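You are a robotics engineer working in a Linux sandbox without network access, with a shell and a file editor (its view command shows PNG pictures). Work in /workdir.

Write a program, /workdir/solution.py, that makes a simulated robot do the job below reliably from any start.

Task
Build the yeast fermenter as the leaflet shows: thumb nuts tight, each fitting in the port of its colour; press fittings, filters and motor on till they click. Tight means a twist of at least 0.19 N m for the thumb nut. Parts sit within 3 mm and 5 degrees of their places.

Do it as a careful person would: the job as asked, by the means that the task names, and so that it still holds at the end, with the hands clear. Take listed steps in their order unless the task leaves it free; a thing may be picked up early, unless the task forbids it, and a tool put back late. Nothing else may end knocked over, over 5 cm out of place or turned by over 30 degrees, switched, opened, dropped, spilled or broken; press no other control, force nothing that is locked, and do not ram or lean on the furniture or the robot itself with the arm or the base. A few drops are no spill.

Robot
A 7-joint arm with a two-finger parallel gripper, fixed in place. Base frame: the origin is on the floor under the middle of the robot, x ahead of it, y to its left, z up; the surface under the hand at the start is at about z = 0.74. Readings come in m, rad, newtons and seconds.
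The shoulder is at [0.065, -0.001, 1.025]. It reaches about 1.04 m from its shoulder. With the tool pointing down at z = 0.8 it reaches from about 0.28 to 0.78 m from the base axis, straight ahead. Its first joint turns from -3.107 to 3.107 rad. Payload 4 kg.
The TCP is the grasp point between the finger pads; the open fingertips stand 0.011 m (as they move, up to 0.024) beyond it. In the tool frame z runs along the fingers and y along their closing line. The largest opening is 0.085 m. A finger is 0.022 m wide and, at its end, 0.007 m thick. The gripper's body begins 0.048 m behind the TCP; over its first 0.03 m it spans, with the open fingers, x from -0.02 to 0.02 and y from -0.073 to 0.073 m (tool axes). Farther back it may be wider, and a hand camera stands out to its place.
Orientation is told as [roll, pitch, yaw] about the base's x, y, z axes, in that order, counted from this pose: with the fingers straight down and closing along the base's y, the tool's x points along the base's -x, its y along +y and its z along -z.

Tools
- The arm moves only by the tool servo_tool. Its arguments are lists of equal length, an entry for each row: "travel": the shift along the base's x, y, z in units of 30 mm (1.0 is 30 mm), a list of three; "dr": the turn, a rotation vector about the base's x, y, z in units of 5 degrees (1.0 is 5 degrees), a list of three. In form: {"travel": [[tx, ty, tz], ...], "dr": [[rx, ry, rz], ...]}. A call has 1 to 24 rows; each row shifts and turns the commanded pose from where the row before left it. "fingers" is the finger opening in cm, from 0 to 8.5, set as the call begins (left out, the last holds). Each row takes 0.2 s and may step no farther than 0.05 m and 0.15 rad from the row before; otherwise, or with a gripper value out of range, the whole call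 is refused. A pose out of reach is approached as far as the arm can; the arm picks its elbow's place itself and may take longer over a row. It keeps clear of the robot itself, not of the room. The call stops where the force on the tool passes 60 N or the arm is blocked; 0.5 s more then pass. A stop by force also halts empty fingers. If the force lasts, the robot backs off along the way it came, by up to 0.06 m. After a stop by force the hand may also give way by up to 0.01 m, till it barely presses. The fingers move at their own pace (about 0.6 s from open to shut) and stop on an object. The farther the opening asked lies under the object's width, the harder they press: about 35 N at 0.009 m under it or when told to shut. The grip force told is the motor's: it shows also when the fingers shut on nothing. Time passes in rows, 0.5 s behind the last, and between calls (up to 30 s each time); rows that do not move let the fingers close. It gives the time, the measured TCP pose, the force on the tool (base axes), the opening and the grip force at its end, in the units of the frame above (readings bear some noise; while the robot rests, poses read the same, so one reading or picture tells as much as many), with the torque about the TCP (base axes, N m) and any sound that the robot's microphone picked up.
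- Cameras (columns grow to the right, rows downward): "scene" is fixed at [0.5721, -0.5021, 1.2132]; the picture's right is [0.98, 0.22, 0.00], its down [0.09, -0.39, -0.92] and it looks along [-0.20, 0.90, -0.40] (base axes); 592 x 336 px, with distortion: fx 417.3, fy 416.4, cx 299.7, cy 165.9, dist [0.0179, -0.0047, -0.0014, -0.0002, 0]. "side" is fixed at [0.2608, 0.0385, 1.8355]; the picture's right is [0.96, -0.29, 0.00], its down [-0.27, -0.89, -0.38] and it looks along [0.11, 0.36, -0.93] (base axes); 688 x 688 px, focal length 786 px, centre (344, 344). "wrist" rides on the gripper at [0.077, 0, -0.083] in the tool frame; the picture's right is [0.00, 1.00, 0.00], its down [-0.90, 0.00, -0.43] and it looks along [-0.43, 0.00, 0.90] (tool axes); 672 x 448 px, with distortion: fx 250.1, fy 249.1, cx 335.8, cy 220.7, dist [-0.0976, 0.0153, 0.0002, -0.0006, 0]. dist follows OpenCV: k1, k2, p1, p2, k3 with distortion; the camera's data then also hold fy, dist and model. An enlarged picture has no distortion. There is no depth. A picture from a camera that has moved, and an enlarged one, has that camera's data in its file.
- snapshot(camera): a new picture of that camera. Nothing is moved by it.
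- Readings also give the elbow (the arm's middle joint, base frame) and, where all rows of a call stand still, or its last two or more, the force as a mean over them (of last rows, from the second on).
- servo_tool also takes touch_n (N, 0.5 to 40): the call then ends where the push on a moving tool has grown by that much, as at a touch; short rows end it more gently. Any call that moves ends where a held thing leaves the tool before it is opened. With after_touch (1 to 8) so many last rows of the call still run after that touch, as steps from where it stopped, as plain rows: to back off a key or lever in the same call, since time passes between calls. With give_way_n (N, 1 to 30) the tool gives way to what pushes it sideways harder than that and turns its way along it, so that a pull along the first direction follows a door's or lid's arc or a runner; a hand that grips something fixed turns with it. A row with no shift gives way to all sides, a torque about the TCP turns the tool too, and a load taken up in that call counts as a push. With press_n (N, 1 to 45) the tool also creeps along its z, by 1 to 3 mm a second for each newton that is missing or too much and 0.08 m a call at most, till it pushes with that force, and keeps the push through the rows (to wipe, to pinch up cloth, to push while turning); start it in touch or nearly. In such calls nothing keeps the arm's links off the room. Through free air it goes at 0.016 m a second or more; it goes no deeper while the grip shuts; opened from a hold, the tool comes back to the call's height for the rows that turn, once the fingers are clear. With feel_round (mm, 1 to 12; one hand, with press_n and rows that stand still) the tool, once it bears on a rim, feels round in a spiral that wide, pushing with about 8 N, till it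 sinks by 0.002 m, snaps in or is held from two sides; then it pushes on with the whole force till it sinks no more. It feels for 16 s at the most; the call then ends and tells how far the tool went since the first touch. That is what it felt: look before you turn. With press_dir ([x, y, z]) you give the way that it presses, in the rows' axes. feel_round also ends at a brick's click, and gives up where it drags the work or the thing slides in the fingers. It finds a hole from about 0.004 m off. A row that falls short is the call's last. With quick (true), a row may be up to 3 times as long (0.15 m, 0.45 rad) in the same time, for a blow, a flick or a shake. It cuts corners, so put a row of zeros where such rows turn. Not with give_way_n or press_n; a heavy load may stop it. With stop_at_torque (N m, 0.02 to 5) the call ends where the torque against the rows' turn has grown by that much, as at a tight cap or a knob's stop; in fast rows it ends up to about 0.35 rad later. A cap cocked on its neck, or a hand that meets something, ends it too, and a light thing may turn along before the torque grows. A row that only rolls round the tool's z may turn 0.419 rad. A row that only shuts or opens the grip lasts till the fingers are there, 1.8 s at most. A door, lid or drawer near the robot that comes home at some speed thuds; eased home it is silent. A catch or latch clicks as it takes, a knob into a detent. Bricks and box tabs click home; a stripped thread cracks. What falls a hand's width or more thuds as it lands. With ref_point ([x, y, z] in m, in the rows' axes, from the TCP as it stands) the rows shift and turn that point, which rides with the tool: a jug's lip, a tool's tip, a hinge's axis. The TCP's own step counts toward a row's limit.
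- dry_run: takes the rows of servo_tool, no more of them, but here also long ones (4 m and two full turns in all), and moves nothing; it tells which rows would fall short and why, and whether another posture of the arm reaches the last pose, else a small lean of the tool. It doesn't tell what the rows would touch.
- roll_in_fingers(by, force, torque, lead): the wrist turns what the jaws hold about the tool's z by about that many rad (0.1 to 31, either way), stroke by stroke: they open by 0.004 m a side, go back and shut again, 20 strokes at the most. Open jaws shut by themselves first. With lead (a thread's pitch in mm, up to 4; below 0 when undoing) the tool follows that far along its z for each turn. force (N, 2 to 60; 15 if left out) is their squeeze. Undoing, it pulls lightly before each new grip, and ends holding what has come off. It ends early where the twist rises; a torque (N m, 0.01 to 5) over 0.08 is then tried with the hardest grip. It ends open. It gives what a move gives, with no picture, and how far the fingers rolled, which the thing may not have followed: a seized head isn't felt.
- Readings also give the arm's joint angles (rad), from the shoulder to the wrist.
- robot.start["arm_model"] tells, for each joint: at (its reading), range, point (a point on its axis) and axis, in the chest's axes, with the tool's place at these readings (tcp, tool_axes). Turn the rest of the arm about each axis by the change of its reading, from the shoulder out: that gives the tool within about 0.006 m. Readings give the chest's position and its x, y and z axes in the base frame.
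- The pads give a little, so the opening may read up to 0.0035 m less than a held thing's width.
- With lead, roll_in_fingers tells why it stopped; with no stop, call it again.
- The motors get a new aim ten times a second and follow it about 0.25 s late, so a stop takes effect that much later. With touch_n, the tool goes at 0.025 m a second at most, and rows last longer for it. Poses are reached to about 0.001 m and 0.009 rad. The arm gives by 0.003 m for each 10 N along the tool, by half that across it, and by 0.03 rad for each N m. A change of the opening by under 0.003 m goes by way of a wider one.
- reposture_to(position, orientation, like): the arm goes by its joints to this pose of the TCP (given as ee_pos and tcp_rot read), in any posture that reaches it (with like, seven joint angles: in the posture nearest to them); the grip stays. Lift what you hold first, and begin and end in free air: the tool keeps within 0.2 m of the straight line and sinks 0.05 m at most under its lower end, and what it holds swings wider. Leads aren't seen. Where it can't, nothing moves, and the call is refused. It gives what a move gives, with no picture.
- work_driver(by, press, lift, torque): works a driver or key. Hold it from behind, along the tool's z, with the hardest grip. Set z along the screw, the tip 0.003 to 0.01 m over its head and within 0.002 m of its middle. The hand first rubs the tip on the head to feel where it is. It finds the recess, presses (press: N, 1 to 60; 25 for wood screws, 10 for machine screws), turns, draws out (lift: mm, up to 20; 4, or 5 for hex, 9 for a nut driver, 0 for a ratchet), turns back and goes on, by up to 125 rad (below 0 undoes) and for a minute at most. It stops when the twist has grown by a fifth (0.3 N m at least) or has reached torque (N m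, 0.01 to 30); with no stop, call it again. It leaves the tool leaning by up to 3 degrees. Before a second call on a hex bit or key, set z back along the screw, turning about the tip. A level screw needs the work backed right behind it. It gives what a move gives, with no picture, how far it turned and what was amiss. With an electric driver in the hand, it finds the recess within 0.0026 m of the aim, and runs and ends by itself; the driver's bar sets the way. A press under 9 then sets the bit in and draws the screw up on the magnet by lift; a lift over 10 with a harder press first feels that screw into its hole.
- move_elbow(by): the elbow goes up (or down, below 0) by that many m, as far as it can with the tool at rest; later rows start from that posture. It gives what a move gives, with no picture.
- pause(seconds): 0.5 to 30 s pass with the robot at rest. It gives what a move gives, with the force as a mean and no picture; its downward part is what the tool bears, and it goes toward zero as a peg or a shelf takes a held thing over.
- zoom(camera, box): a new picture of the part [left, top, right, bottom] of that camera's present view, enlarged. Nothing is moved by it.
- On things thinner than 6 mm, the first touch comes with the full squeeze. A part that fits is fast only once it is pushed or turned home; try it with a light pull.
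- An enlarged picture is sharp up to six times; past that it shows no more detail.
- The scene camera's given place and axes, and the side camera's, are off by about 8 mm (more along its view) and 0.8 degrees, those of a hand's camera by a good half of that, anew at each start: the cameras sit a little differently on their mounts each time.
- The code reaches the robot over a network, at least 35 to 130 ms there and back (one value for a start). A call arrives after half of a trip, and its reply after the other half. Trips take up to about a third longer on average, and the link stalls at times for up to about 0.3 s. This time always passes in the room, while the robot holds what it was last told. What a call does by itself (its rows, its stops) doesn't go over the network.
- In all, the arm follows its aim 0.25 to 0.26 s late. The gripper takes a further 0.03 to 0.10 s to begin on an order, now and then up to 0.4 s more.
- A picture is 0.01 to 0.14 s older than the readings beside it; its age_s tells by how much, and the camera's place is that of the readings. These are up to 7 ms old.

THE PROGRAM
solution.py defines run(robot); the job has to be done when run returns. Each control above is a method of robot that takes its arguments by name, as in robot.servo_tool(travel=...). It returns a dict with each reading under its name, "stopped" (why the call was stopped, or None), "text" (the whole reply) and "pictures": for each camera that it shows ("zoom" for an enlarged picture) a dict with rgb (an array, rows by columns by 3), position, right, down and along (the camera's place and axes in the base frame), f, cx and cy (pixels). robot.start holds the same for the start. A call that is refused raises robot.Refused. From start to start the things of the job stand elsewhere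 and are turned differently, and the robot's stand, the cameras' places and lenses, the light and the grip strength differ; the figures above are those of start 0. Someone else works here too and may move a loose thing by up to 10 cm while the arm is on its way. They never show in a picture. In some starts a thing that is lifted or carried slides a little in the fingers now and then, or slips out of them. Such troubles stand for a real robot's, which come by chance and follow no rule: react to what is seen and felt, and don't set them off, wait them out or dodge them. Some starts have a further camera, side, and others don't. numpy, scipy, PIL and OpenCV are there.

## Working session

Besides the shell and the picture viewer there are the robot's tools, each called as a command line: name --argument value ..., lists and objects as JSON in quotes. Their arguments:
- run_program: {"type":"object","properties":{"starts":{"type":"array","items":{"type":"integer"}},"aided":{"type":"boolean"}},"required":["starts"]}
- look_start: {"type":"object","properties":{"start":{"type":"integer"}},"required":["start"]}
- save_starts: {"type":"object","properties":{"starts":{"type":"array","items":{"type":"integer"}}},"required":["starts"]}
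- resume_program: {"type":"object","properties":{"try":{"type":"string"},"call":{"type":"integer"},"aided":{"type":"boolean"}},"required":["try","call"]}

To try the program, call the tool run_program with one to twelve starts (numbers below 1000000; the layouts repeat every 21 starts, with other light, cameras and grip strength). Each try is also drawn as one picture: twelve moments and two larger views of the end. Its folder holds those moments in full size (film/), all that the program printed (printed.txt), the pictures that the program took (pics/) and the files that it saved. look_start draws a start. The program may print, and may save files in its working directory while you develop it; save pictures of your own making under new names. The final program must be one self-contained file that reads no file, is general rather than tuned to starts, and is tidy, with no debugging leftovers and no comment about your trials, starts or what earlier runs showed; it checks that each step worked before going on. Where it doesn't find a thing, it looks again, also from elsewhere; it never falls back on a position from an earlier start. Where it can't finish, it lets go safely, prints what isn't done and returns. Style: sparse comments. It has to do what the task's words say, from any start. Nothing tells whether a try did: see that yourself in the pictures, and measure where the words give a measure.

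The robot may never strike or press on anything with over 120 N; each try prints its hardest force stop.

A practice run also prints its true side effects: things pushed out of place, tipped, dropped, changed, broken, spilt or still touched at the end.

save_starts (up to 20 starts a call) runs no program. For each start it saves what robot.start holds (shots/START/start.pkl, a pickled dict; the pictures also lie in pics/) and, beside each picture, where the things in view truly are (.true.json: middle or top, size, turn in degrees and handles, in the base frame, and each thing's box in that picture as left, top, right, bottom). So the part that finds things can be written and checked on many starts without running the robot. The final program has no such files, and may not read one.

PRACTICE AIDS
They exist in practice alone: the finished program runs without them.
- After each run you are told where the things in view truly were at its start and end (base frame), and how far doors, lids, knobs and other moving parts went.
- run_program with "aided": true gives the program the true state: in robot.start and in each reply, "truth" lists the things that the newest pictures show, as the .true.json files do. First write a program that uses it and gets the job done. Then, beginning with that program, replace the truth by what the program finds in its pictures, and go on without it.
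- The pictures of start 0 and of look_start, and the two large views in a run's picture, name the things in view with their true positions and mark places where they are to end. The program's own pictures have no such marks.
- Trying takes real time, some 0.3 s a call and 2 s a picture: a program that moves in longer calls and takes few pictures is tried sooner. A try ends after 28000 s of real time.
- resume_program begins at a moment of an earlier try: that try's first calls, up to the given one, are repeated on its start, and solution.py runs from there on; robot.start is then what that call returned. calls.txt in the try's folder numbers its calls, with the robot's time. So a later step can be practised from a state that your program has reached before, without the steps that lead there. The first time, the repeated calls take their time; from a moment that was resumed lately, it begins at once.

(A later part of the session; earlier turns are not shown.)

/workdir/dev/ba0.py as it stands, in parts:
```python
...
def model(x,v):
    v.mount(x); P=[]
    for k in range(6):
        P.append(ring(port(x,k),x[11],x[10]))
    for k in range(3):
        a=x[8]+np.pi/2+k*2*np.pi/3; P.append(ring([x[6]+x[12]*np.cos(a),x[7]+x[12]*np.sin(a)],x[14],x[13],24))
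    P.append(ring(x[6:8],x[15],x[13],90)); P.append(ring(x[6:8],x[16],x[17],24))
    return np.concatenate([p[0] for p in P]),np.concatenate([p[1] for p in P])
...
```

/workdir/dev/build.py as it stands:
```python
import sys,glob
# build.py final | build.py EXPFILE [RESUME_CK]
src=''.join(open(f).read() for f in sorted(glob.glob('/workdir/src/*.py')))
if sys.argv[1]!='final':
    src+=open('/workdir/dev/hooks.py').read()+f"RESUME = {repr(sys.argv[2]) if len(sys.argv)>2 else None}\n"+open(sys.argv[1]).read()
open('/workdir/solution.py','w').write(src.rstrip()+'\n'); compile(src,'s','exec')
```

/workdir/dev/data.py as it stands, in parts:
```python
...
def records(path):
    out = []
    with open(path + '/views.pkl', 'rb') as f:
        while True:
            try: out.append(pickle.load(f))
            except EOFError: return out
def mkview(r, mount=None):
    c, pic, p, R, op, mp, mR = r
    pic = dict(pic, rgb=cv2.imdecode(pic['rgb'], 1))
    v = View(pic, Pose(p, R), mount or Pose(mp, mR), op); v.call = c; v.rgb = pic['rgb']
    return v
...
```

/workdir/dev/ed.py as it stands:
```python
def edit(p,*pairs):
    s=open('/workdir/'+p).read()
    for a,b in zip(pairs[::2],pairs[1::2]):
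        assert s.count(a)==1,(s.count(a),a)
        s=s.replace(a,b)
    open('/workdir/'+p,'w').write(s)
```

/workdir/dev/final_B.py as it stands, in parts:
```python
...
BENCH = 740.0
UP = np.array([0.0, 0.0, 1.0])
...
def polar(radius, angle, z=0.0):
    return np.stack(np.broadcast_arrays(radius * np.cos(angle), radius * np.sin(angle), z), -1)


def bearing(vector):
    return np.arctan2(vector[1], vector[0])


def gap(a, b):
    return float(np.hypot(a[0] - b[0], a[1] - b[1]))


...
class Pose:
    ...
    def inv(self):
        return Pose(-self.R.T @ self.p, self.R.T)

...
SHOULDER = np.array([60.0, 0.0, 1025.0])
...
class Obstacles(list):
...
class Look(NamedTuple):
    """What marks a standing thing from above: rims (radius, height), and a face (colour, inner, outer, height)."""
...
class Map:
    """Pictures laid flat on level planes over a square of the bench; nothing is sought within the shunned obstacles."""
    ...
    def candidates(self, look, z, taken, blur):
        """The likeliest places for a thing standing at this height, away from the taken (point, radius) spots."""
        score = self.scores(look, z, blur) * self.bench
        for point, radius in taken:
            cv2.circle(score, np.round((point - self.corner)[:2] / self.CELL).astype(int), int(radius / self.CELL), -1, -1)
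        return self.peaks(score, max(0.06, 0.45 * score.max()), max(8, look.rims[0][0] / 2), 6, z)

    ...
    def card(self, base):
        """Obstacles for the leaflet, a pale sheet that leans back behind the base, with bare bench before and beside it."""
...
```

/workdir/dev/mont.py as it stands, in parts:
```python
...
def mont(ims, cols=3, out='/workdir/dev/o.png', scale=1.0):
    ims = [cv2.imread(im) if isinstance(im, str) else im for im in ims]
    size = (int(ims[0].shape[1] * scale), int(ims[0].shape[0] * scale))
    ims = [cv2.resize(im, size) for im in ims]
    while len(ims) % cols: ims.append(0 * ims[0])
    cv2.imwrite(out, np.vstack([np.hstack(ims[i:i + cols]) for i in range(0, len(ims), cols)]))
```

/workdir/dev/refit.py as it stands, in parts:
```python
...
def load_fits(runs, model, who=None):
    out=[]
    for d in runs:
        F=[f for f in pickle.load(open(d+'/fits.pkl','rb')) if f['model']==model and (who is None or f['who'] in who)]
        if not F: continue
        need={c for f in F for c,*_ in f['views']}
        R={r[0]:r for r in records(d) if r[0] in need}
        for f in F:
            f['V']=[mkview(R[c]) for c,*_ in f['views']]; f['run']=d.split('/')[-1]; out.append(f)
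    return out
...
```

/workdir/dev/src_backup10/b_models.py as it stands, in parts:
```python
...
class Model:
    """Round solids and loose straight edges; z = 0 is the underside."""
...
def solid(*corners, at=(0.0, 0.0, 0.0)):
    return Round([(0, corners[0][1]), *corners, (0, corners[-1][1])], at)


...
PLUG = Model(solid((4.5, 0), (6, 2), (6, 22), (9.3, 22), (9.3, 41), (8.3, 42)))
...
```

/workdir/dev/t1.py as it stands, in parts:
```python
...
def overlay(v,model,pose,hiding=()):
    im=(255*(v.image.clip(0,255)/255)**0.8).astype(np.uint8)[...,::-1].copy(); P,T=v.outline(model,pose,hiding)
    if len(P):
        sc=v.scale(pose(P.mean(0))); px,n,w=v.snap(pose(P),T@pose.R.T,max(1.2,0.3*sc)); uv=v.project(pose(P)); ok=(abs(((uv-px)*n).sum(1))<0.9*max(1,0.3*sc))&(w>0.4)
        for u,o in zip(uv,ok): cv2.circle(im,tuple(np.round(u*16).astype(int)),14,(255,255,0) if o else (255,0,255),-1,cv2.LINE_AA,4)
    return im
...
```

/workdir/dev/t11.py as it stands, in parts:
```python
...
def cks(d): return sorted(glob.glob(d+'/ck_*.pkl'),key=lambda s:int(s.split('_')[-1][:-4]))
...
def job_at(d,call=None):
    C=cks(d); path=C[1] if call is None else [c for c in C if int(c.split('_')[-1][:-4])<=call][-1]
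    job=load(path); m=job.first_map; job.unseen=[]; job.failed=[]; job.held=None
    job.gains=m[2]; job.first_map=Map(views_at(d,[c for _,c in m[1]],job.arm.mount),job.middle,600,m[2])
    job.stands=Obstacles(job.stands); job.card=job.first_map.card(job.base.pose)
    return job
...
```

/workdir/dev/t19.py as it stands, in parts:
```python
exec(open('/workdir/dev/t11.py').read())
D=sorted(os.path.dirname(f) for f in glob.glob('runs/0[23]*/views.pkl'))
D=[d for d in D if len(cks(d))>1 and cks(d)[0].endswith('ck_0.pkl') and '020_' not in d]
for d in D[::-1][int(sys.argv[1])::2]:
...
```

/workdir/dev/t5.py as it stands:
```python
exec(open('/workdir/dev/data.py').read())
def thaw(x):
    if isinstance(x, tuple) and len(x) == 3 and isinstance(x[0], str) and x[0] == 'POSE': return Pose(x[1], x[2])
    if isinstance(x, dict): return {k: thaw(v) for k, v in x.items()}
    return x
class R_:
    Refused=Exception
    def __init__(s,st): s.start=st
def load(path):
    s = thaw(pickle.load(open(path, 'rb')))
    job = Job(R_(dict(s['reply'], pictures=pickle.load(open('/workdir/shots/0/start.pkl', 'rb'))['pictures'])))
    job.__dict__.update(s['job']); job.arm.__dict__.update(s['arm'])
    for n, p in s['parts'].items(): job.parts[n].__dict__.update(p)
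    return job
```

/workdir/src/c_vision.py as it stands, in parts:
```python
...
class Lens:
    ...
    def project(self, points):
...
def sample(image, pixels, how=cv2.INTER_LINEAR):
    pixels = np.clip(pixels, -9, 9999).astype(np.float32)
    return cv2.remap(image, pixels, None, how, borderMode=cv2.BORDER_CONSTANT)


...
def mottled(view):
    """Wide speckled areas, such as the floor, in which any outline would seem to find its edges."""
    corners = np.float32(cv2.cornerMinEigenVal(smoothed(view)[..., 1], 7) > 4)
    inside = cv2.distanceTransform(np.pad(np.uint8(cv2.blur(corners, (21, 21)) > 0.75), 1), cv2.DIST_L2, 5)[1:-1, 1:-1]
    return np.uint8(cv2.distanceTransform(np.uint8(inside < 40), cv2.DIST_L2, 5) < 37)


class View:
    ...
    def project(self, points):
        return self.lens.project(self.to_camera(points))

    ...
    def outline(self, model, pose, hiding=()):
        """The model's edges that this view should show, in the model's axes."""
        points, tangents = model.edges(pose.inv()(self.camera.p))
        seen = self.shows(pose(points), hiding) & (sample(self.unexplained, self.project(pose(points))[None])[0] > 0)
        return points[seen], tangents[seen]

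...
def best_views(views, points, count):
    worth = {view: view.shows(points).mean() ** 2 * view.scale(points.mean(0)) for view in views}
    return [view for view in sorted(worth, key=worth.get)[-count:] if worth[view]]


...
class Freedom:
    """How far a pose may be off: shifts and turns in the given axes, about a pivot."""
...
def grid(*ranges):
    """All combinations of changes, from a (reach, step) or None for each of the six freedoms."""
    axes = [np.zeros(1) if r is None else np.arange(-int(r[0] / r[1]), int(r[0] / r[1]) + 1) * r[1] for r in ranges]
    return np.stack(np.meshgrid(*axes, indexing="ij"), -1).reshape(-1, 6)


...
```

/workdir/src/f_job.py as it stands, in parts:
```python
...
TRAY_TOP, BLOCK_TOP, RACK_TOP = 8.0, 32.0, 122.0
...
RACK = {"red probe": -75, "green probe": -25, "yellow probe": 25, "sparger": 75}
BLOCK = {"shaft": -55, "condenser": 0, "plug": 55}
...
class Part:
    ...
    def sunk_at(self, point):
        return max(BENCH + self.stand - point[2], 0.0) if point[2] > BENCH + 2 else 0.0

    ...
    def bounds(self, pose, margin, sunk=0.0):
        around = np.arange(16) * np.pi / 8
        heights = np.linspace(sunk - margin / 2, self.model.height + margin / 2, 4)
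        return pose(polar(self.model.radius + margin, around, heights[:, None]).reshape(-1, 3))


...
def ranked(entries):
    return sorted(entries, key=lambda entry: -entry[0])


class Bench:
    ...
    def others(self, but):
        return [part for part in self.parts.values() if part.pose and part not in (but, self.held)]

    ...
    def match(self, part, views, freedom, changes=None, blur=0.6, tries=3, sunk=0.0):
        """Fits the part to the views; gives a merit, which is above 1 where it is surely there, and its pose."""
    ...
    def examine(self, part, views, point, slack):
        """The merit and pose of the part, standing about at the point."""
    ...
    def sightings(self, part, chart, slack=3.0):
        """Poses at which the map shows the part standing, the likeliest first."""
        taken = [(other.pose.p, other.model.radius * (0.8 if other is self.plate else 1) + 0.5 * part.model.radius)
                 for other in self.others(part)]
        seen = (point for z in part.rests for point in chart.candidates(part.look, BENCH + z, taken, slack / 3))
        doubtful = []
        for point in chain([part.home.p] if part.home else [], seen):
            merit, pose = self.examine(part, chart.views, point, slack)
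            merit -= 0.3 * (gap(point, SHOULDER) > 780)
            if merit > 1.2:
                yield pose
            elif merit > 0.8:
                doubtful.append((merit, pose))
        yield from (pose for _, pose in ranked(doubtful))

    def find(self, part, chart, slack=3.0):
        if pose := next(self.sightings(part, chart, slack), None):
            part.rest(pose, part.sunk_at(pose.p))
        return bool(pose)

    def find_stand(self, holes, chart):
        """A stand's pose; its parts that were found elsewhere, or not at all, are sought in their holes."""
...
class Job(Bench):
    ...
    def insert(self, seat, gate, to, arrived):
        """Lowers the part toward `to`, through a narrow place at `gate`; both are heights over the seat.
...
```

```bash
cd /workdir && cat > dev/t20.py <<'E'
exec(open('/workdir/dev/t11.py').read())
ims=[]
for d in sys.argv[1:]:
    job=job_at('runs/'+d); V=job.first_map.views; job.stands=Obstacles()
    chart=Map(V,job.middle,600,job.gains,job.card)
    p=job.parts['plug']; p.pose=None
    taken=[(o.pose.p,o.model.radius*(0.8 if o is job.plate else 1)+0.5*p.model.radius) for o in job.others(p)]
    C=ranked(job.examine(p,V,q,3.0) for z in p.rests for q in chart.candidates(p.look,BENCH+z,taken,1.0))
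    for m,pose in C[:3]:
        vs=best_views(V,p.bounds(pose,0,p.sunk_at(pose.p)),3)[::-1]
        for v in (vs+vs+vs)[:2]:
            u=v.project(pose(36*UP)[None])[0]; im=cv2.getRectSubPix(overlay(v,p.model,pose),(80,80),tuple(map(float,u)))
            im=cv2.resize(im,(200,200),interpolation=cv2.INTER_CUBIC); cv2.putText(im,f'{d[-3:]} {m:.2f} r{gap(pose.p,SHOULDER):.0f} n{len(vs)}',(3,14),0,0.5,(0,255,255),1); ims.append(im)
mont(ims,6)
E
python3 dev/t20.py 027_start6 023_start108 023_start105 026_start4 031_start151 031_start152 029_start110
```

```text
Traceback (most recent call last):
  File "/workdir/dev/t20.py", line 4, in <module>
    job=job_at('runs/'+d); V=job.first_map.views; job.stands=Obstacles()
  File "<string>", line 14, in job_at
IndexError: list index out of range
```

View /workdir/dev/o.png

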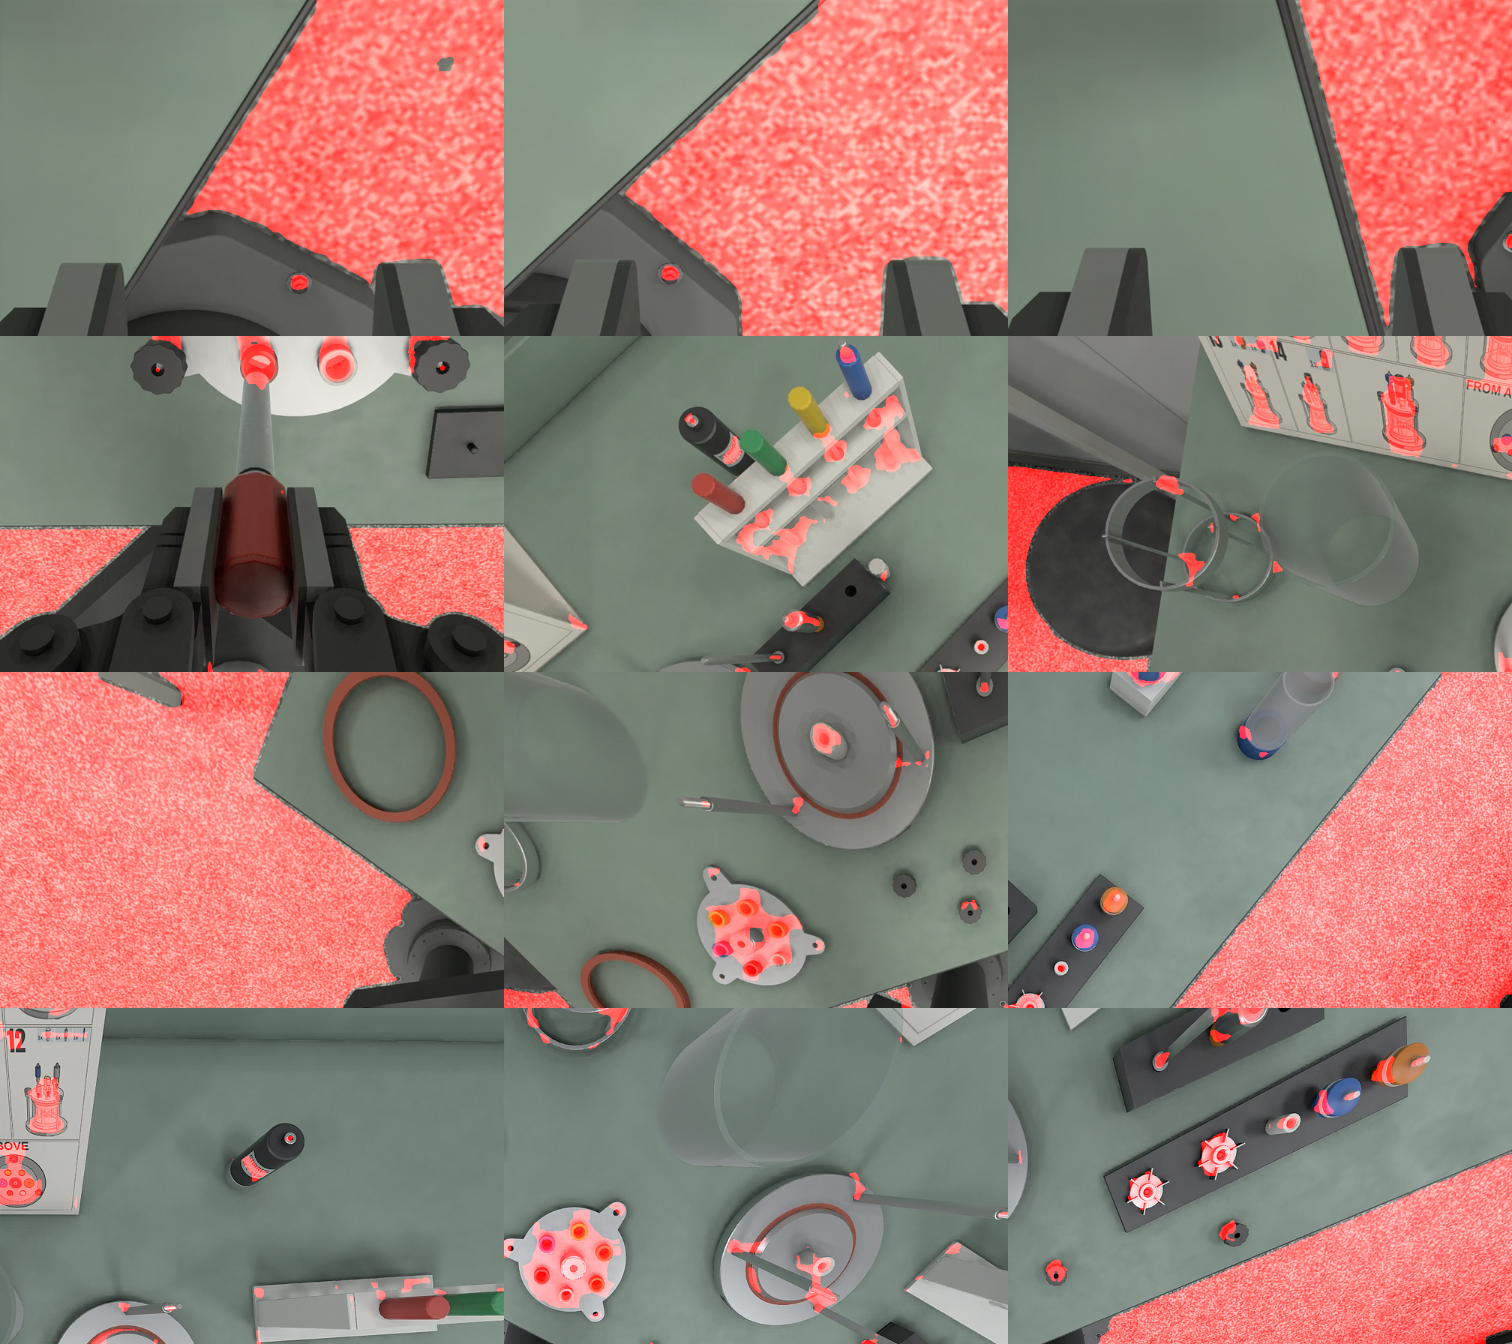

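```bash
cd /workdir && python3 dev/t20.py 027_start6 023_start108 023_start105 026_start4 029_start110
```

```text
(no output)
```

View /workdir/dev/o.png

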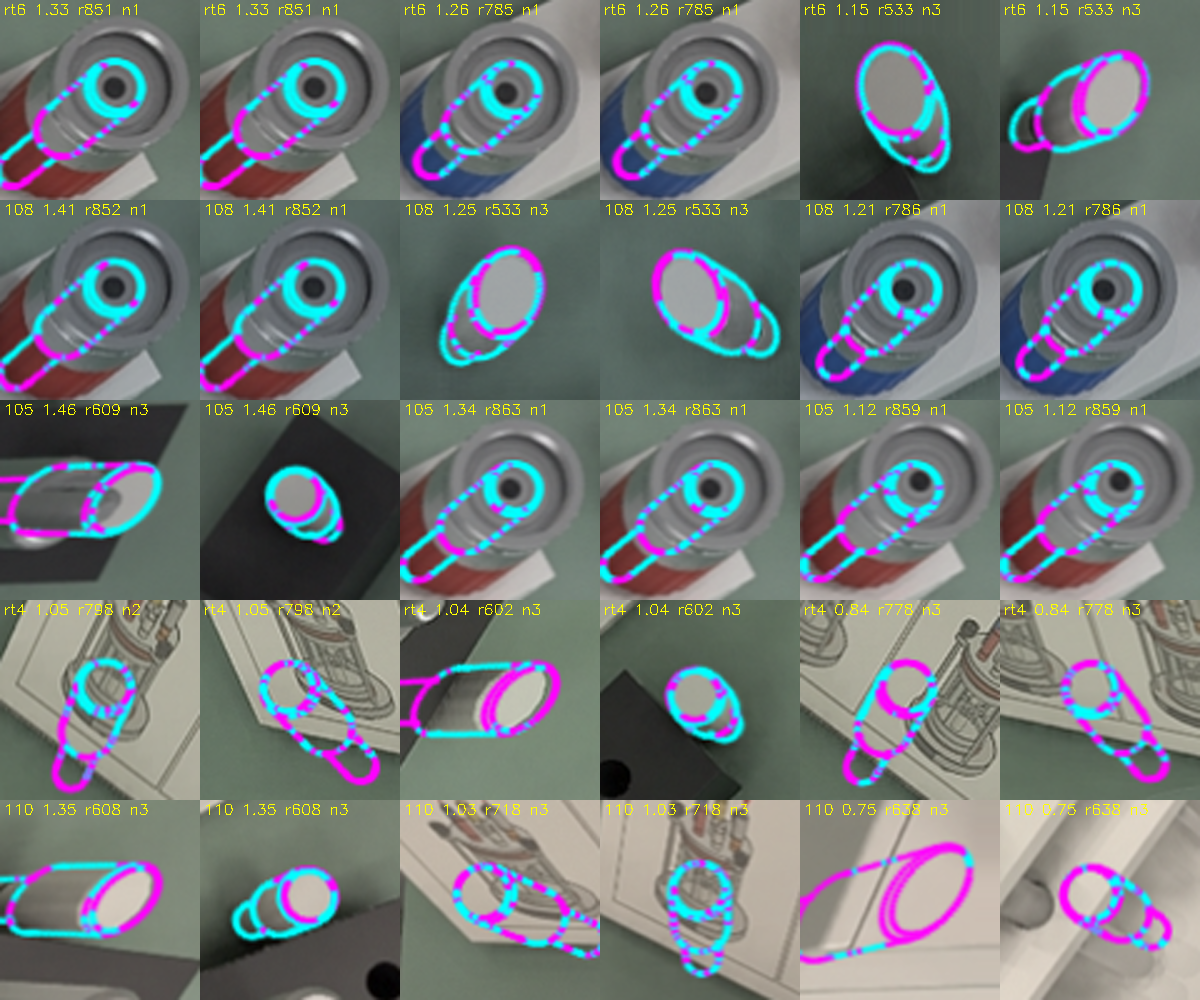

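```bash
cd /workdir && cat > dev/t21.py <<'E'
exec(open('/workdir/dev/t11.py').read())
for d in '027_start6 023_start108 027_start4 026_start3 026_start132 025_start129 023_start111 025_start130 023_start105 023_start104 025_start133 026_start8 029_start140'.split():
    job=job_at('runs/'+d); V=job.first_map.views; out=[]
    for n in ('plug','nut 1','spacer'):
        p=job.parts[n]; vs=best_views(V,p.bounds(p.pose,0,p.sunk),3)
        m,pose=job.match(p,vs,Freedom(p.pose,[3,3,3,0,0,0]),grid((2,.5),(2,.5),(3,.5),None,None,None),0.5,2,p.sunk)
        out.append(f'{n} z0={p.pose.p[2]-BENCH:.0f} dz={pose.p[2]-p.pose.p[2]:.2f} m={m:.2f}')
    print(d,out,flush=True)
E
python3 dev/t21.py; grep -n "PLUG\|plug" src/*.py
```

```text
027_start6 ['plug z0=0 dz=-2.76 m=1.29', 'nut 1 z0=0 dz=-0.83 m=2.05', 'spacer z0=8 dz=-0.40 m=1.53']
023_start108 ['plug z0=0 dz=-2.36 m=1.33', 'nut 1 z0=0 dz=-0.41 m=2.13', 'spacer z0=8 dz=-0.42 m=1.53']
027_start4 ['plug z0=0 dz=-2.03 m=1.36', 'nut 1 z0=0 dz=0.67 m=2.11', 'spacer z0=8 dz=0.51 m=1.64']
026_start3 ['plug z0=0 dz=-2.03 m=1.34', 'nut 1 z0=0 dz=0.58 m=2.13', 'spacer z0=8 dz=-0.78 m=1.46']
026_start132 ['plug z0=0 dz=-2.42 m=1.33', 'nut 1 z0=0 dz=-0.31 m=2.10', 'spacer z0=8 dz=-0.12 m=1.48']
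025_start129 ['plug z0=0 dz=-1.64 m=1.08', 'nut 1 z0=0 dz=0.39 m=1.95', 'spacer z0=8 dz=0.36 m=1.42']
023_start111 ['plug z0=0 dz=-2.44 m=1.26', 'nut 1 z0=0 dz=-0.59 m=2.00', 'spacer z0=8 dz=-0.19 m=1.48']
025_start130 ['plug z0=0 dz=-2.26 m=1.31', 'nut 1 z0=0 dz=-0.30 m=2.04', 'spacer z0=8 dz=-0.23 m=1.57']
023_start105 ['plug z0=10 dz=0.05 m=1.46', 'nut 1 z0=0 dz=0.12 m=1.96', 'spacer z0=8 dz=-0.26 m=1.52']
023_start104 ['plug z0=10 dz=0.56 m=1.52', 'nut 1 z0=0 dz=-0.94 m=2.03', 'spacer z0=8 dz=0.25 m=1.55']
025_start133 ['plug z0=10 dz=-0.11 m=1.49', 'nut 1 z0=0 dz=-0.45 m=1.85', 'spacer z0=8 dz=-0.29 m=1.59']
026_start8 ['plug z0=10 dz=0.66 m=1.45', 'nut 1 z0=0 dz=0.29 m=2.17', 'spacer z0=8 dz=0.26 m=1.50']
029_start140 ['plug z0=10 dz=0.57 m=1.54', 'nut 1 z0=0 dz=0.66 m=2.12', 'spacer z0=8 dz=0.31 m=1.56']
src/b_models.py:130:PLUG = Model(solid((4.5, 0), (6, 2), (6, 22), (9.3, 22), (9.3, 41), (8.3, 42)))
src/f_job.py:7:BLOCK = {"shaft": -55, "condenser": 0, "plug": 55}
src/f_job.py:75:        sides, shifts = (1, -1) if self.off else (1,), (0, 8) if self.model is PLUG else (0,)
src/f_job.py:150:        Part("plug", PLUG, Look(((9.3, 42),), ("white", 0, 8, 42)), 18, 26.5,
src/f_job.py:892:                             ("plug", "white"), ("condenser", "orange"), ("sparger", "blue")):
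```

```bash
cd /workdir && python3 - <<'E'
import sys; sys.path.insert(0,'dev')
from ed import edit
edit('src/b_models.py','PLUG = Model(solid((4.5, 0), (6, 2), (6, 22), (9.3, 22), (9.3, 41), (8.3, 42)))','PLUG = Model(solid((4.5, 0), (6, 2), (6, 20), (9.3, 20), (9.3, 39), (8.3, 40)))')
edit('src/f_job.py','''Look(((9.3, 42),), ("white", 0, 8, 42)), 18, 26.5,
             rests=(10, 0), stand=BLOCK_TOP, leans=(0, 90, 180), stem=22),''','''Look(((9.3, 40),), ("white", 0, 8, 40)), 18, 24.5,
             rests=(12, 0), stand=BLOCK_TOP, leans=(0, 90, 180), stem=20),''')
edit('src/f_job.py','(0, 8) if self.model is PLUG','(0, 10) if self.model is PLUG')
edit('src/f_job.py','''            merit -= 0.3 * (gap(point, SHOULDER) > 780)
''','''            merit -= 0.3 * (gap(point, SHOULDER) > 780) + 0.2 * bool(part.home and gap(point, part.home.p) > 200)
''')
E
cat > dev/t22.py <<'E'
# replays the stock-taking on saved surveys
exec(open('/workdir/dev/t11.py').read())
D=sorted(os.path.dirname(f) for f in glob.glob('runs/0[23]*/views.pkl'))
D=[d for d in D if cks(d) and cks(d)[0].endswith('ck_0.pkl') and '020_' not in d]
for d in D[::-1][int(sys.argv[1])::2]:
    if '031_' in d:
        job=load(cks(d)[0]); F=pickle.load(open(d+'/fits.pkl','rb'))[-1]; _,h,c,_=F['views'][0]
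        job.arm.mount=Pose(*h).inv()@Pose(*c); job.base.pose=Pose(*max(pickle.load(open(d+'/fits.pkl','rb')),key=lambda f:f['share'])['pose'])
        job.middle=job.base.pose.p+polar(20,bearing(job.base.pose.p-SHOULDER)); V=[mkview(r) for r in records(d)[2:18]]; job.stands=Obstacles()
        job.find(job.plate,job.chart(V)); job.card=job.last_map.card(job.base.pose)
    else:
        job=job_at(d); V=job.first_map.views
    job.stands=Obstacles(); was={n:p.pose for n,p in job.parts.items()}
    for p in job.parts.values():
        if p not in (job.base,job.plate): p.pose=p.home=None; p.sunk=0
    chart=job.chart(V)
    for p in job.parts.values():
        if p.pose is None: job.find(p,chart)
    job.find_stand(RACK,chart); job.find_stand(BLOCK,chart)
    diff=[n for n,p in job.parts.items() if not p.pose or (was[n] and min(gap(p.pose.p,was[k].p) for k,q in job.parts.items() if q.model is p.model)>3)]
    p=job.parts['plug']
    print(d[5:],diff,'plug',int(gap(p.pose.p,job.parts['condenser'].pose.p)),int(p.pose.p[2]-BENCH),f'{job.examine(p,V,p.pose.p,3.0)[0]:.2f}',flush=True)
E
(timeout 560 python3 dev/t22.py 0 > /tmp/a.txt & timeout 560 python3 dev/t22.py 1 > /tmp/b.txt; wait); cat /tmp/a.txt /tmp/b.txt
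```

```text
031_start158 [] plug 55 12 1.49
031_start151 [] plug 96 0 1.17
029_start143 [] plug 54 12 1.53
029_start135 [] plug 55 12 1.27
029_start126 [] plug 55 12 1.32
029_start100 [] plug 55 12 1.41
027_start6 [] plug 98 0 1.30
027_start12 [] plug 55 12 1.40
027_start10 [] plug 54 12 1.50
026_start8 [] plug 55 12 1.44
026_start3 [] plug 71 0 1.43
026_start132 [] plug 98 0 1.34
025_start135 [] plug 54 12 1.24
025_start133 [] plug 55 12 1.49
025_start129 [] plug 71 0 1.19
025_start126 [] plug 54 12 1.44
023_start111 [] plug 98 0 1.24
023_start108 [] plug 71 0 1.45
023_start106 [] plug 55 12 1.32
023_start104 [] plug 54 12 1.51
031_start152 [] plug 51 0 1.46
029_start147 [] plug 54 12 1.46
029_start140 [] plug 55 12 1.56
029_start128 [] plug 54 12 1.24
029_start110 ['plug'] plug 51 0 1.44
027_start8 [] plug 55 12 1.45
027_start4 [] plug 96 0 1.15
027_start11 [] plug 54 12 1.41
026_start9 [] plug 54 12 1.28
026_start4 ['plug'] plug 96 0 1.19
026_start2 [] plug 54 12 1.53
026_start1 [] plug 55 12 1.44
025_start134 [] plug 55 12 1.46
025_start130 [] plug 96 0 1.12
025_start128 [] plug 55 12 1.47
025_start124 [] plug 54 12 1.41
023_start109 [] plug 96 0 1.14
023_start107 [] plug 55 12 1.52
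023_start105 [] plug 55 12 1.45
023_start100 [] plug 55 12 1.40
```

```bash
cd /workdir && cat > dev/t23.py <<'E'
exec(open('/workdir/dev/t11.py').read())
D=sorted(os.path.dirname(f) for f in glob.glob('runs/02[2-9]*/fits.pkl'))
n=0
for d in D[::-1][int(sys.argv[1])::2]:
    if not os.path.exists(d+'/views.pkl'): continue
    R={r[0]:r for r in records(d)}; out=[]
    for f in pickle.load(open(d+'/fits.pkl','rb')):
        if f['who'] not in ('measure','follow_base') or f['share']<0.4 or f['model'] in ('GLASS','CAGE','GASKET'): continue
        pose=Pose(*f['pose'])
        for c,*_ in f['views']:
            if c not in R: continue
            v=mkview(R[c]); m=mottled(v); n+=1
            if m.any():
                P=pose(v.outline(globals()[f['model']],pose)[0])
                if len(P) and (s:=sample(m,v.project(P)[None]).mean())>0.05: out.append((c,f['model'],round(float(s),2),int(pose.p[2]-BENCH)))
    if out: print(d[5:],out,flush=True)
print('views',n)
E
(timeout 560 python3 dev/t23.py 0 > /tmp/a.txt & timeout 560 python3 dev/t23.py 1 > /tmp/b.txt; wait); cat /tmp/a.txt /tmp/b.txt
```

```text
views 353
views 431
```

```bash
cd /workdir && python3 dev/build.py final && cp solution.py dev/final_C.py && cp -r src dev/src_backup11 && diff dev/final_B.py solution.py
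```

```text
246c246
< PLUG = Model(solid((4.5, 0), (6, 2), (6, 22), (9.3, 22), (9.3, 41), (8.3, 42)))
---
> PLUG = Model(solid((4.5, 0), (6, 2), (6, 20), (9.3, 20), (9.3, 39), (8.3, 40)))
320a321,328
> @lru_cache(maxsize=24)
> def mottled(view):
>     """Wide speckled areas, such as the floor, in which any outline would seem to find its edges."""
>     corners = np.float32(cv2.cornerMinEigenVal(smoothed(view)[..., 1], 7) > 4)
>     inside = cv2.distanceTransform(np.pad(np.uint8(cv2.blur(corners, (21, 21)) > 0.75), 1), cv2.DIST_L2, 5)[1:-1, 1:-1]
>     return np.uint8(cv2.distanceTransform(np.uint8(inside < 40), cv2.DIST_L2, 5) < 37)
> 
> 
1040c1048
<         sides, shifts = (1, -1) if self.off else (1,), (0, 8) if self.model is PLUG else (0,)
---
>         sides, shifts = (1, -1) if self.off else (1,), (0, 10) if self.model is PLUG else (0,)
1115,1116c1123,1124
<         Part("plug", PLUG, Look(((9.3, 42),), ("white", 0, 8, 42)), 18, 26.5,
<              rests=(10, 0), stand=BLOCK_TOP, leans=(0, 90, 180), stem=22),
---
>         Part("plug", PLUG, Look(((9.3, 40),), ("white", 0, 8, 40)), 18, 24.5,
>              rests=(12, 0), stand=BLOCK_TOP, leans=(0, 90, 180), stem=20),
1258c1266,1270
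<         bare = max((view.shows(points, hiding).mean() for view, points in outlines if len(points)), default=0)
---
>         outlines = [(view, points) for view, points in outlines if len(points)]
>         if not (part.placed or part.off) and any(sample(mottled(view), view.project(points)[None]).mean() > 0.4
>                                                  for view, points in outlines):
>             return 0.0, pose
>         bare = max((view.shows(points, hiding).mean() for view, points in outlines), default=0)
1298c1310
<             merit -= 0.3 * (gap(point, SHOULDER) > 780)
---
>             merit -= 0.3 * (gap(point, SHOULDER) > 780) + 0.2 * bool(part.home and gap(point, part.home.p) > 200)
```

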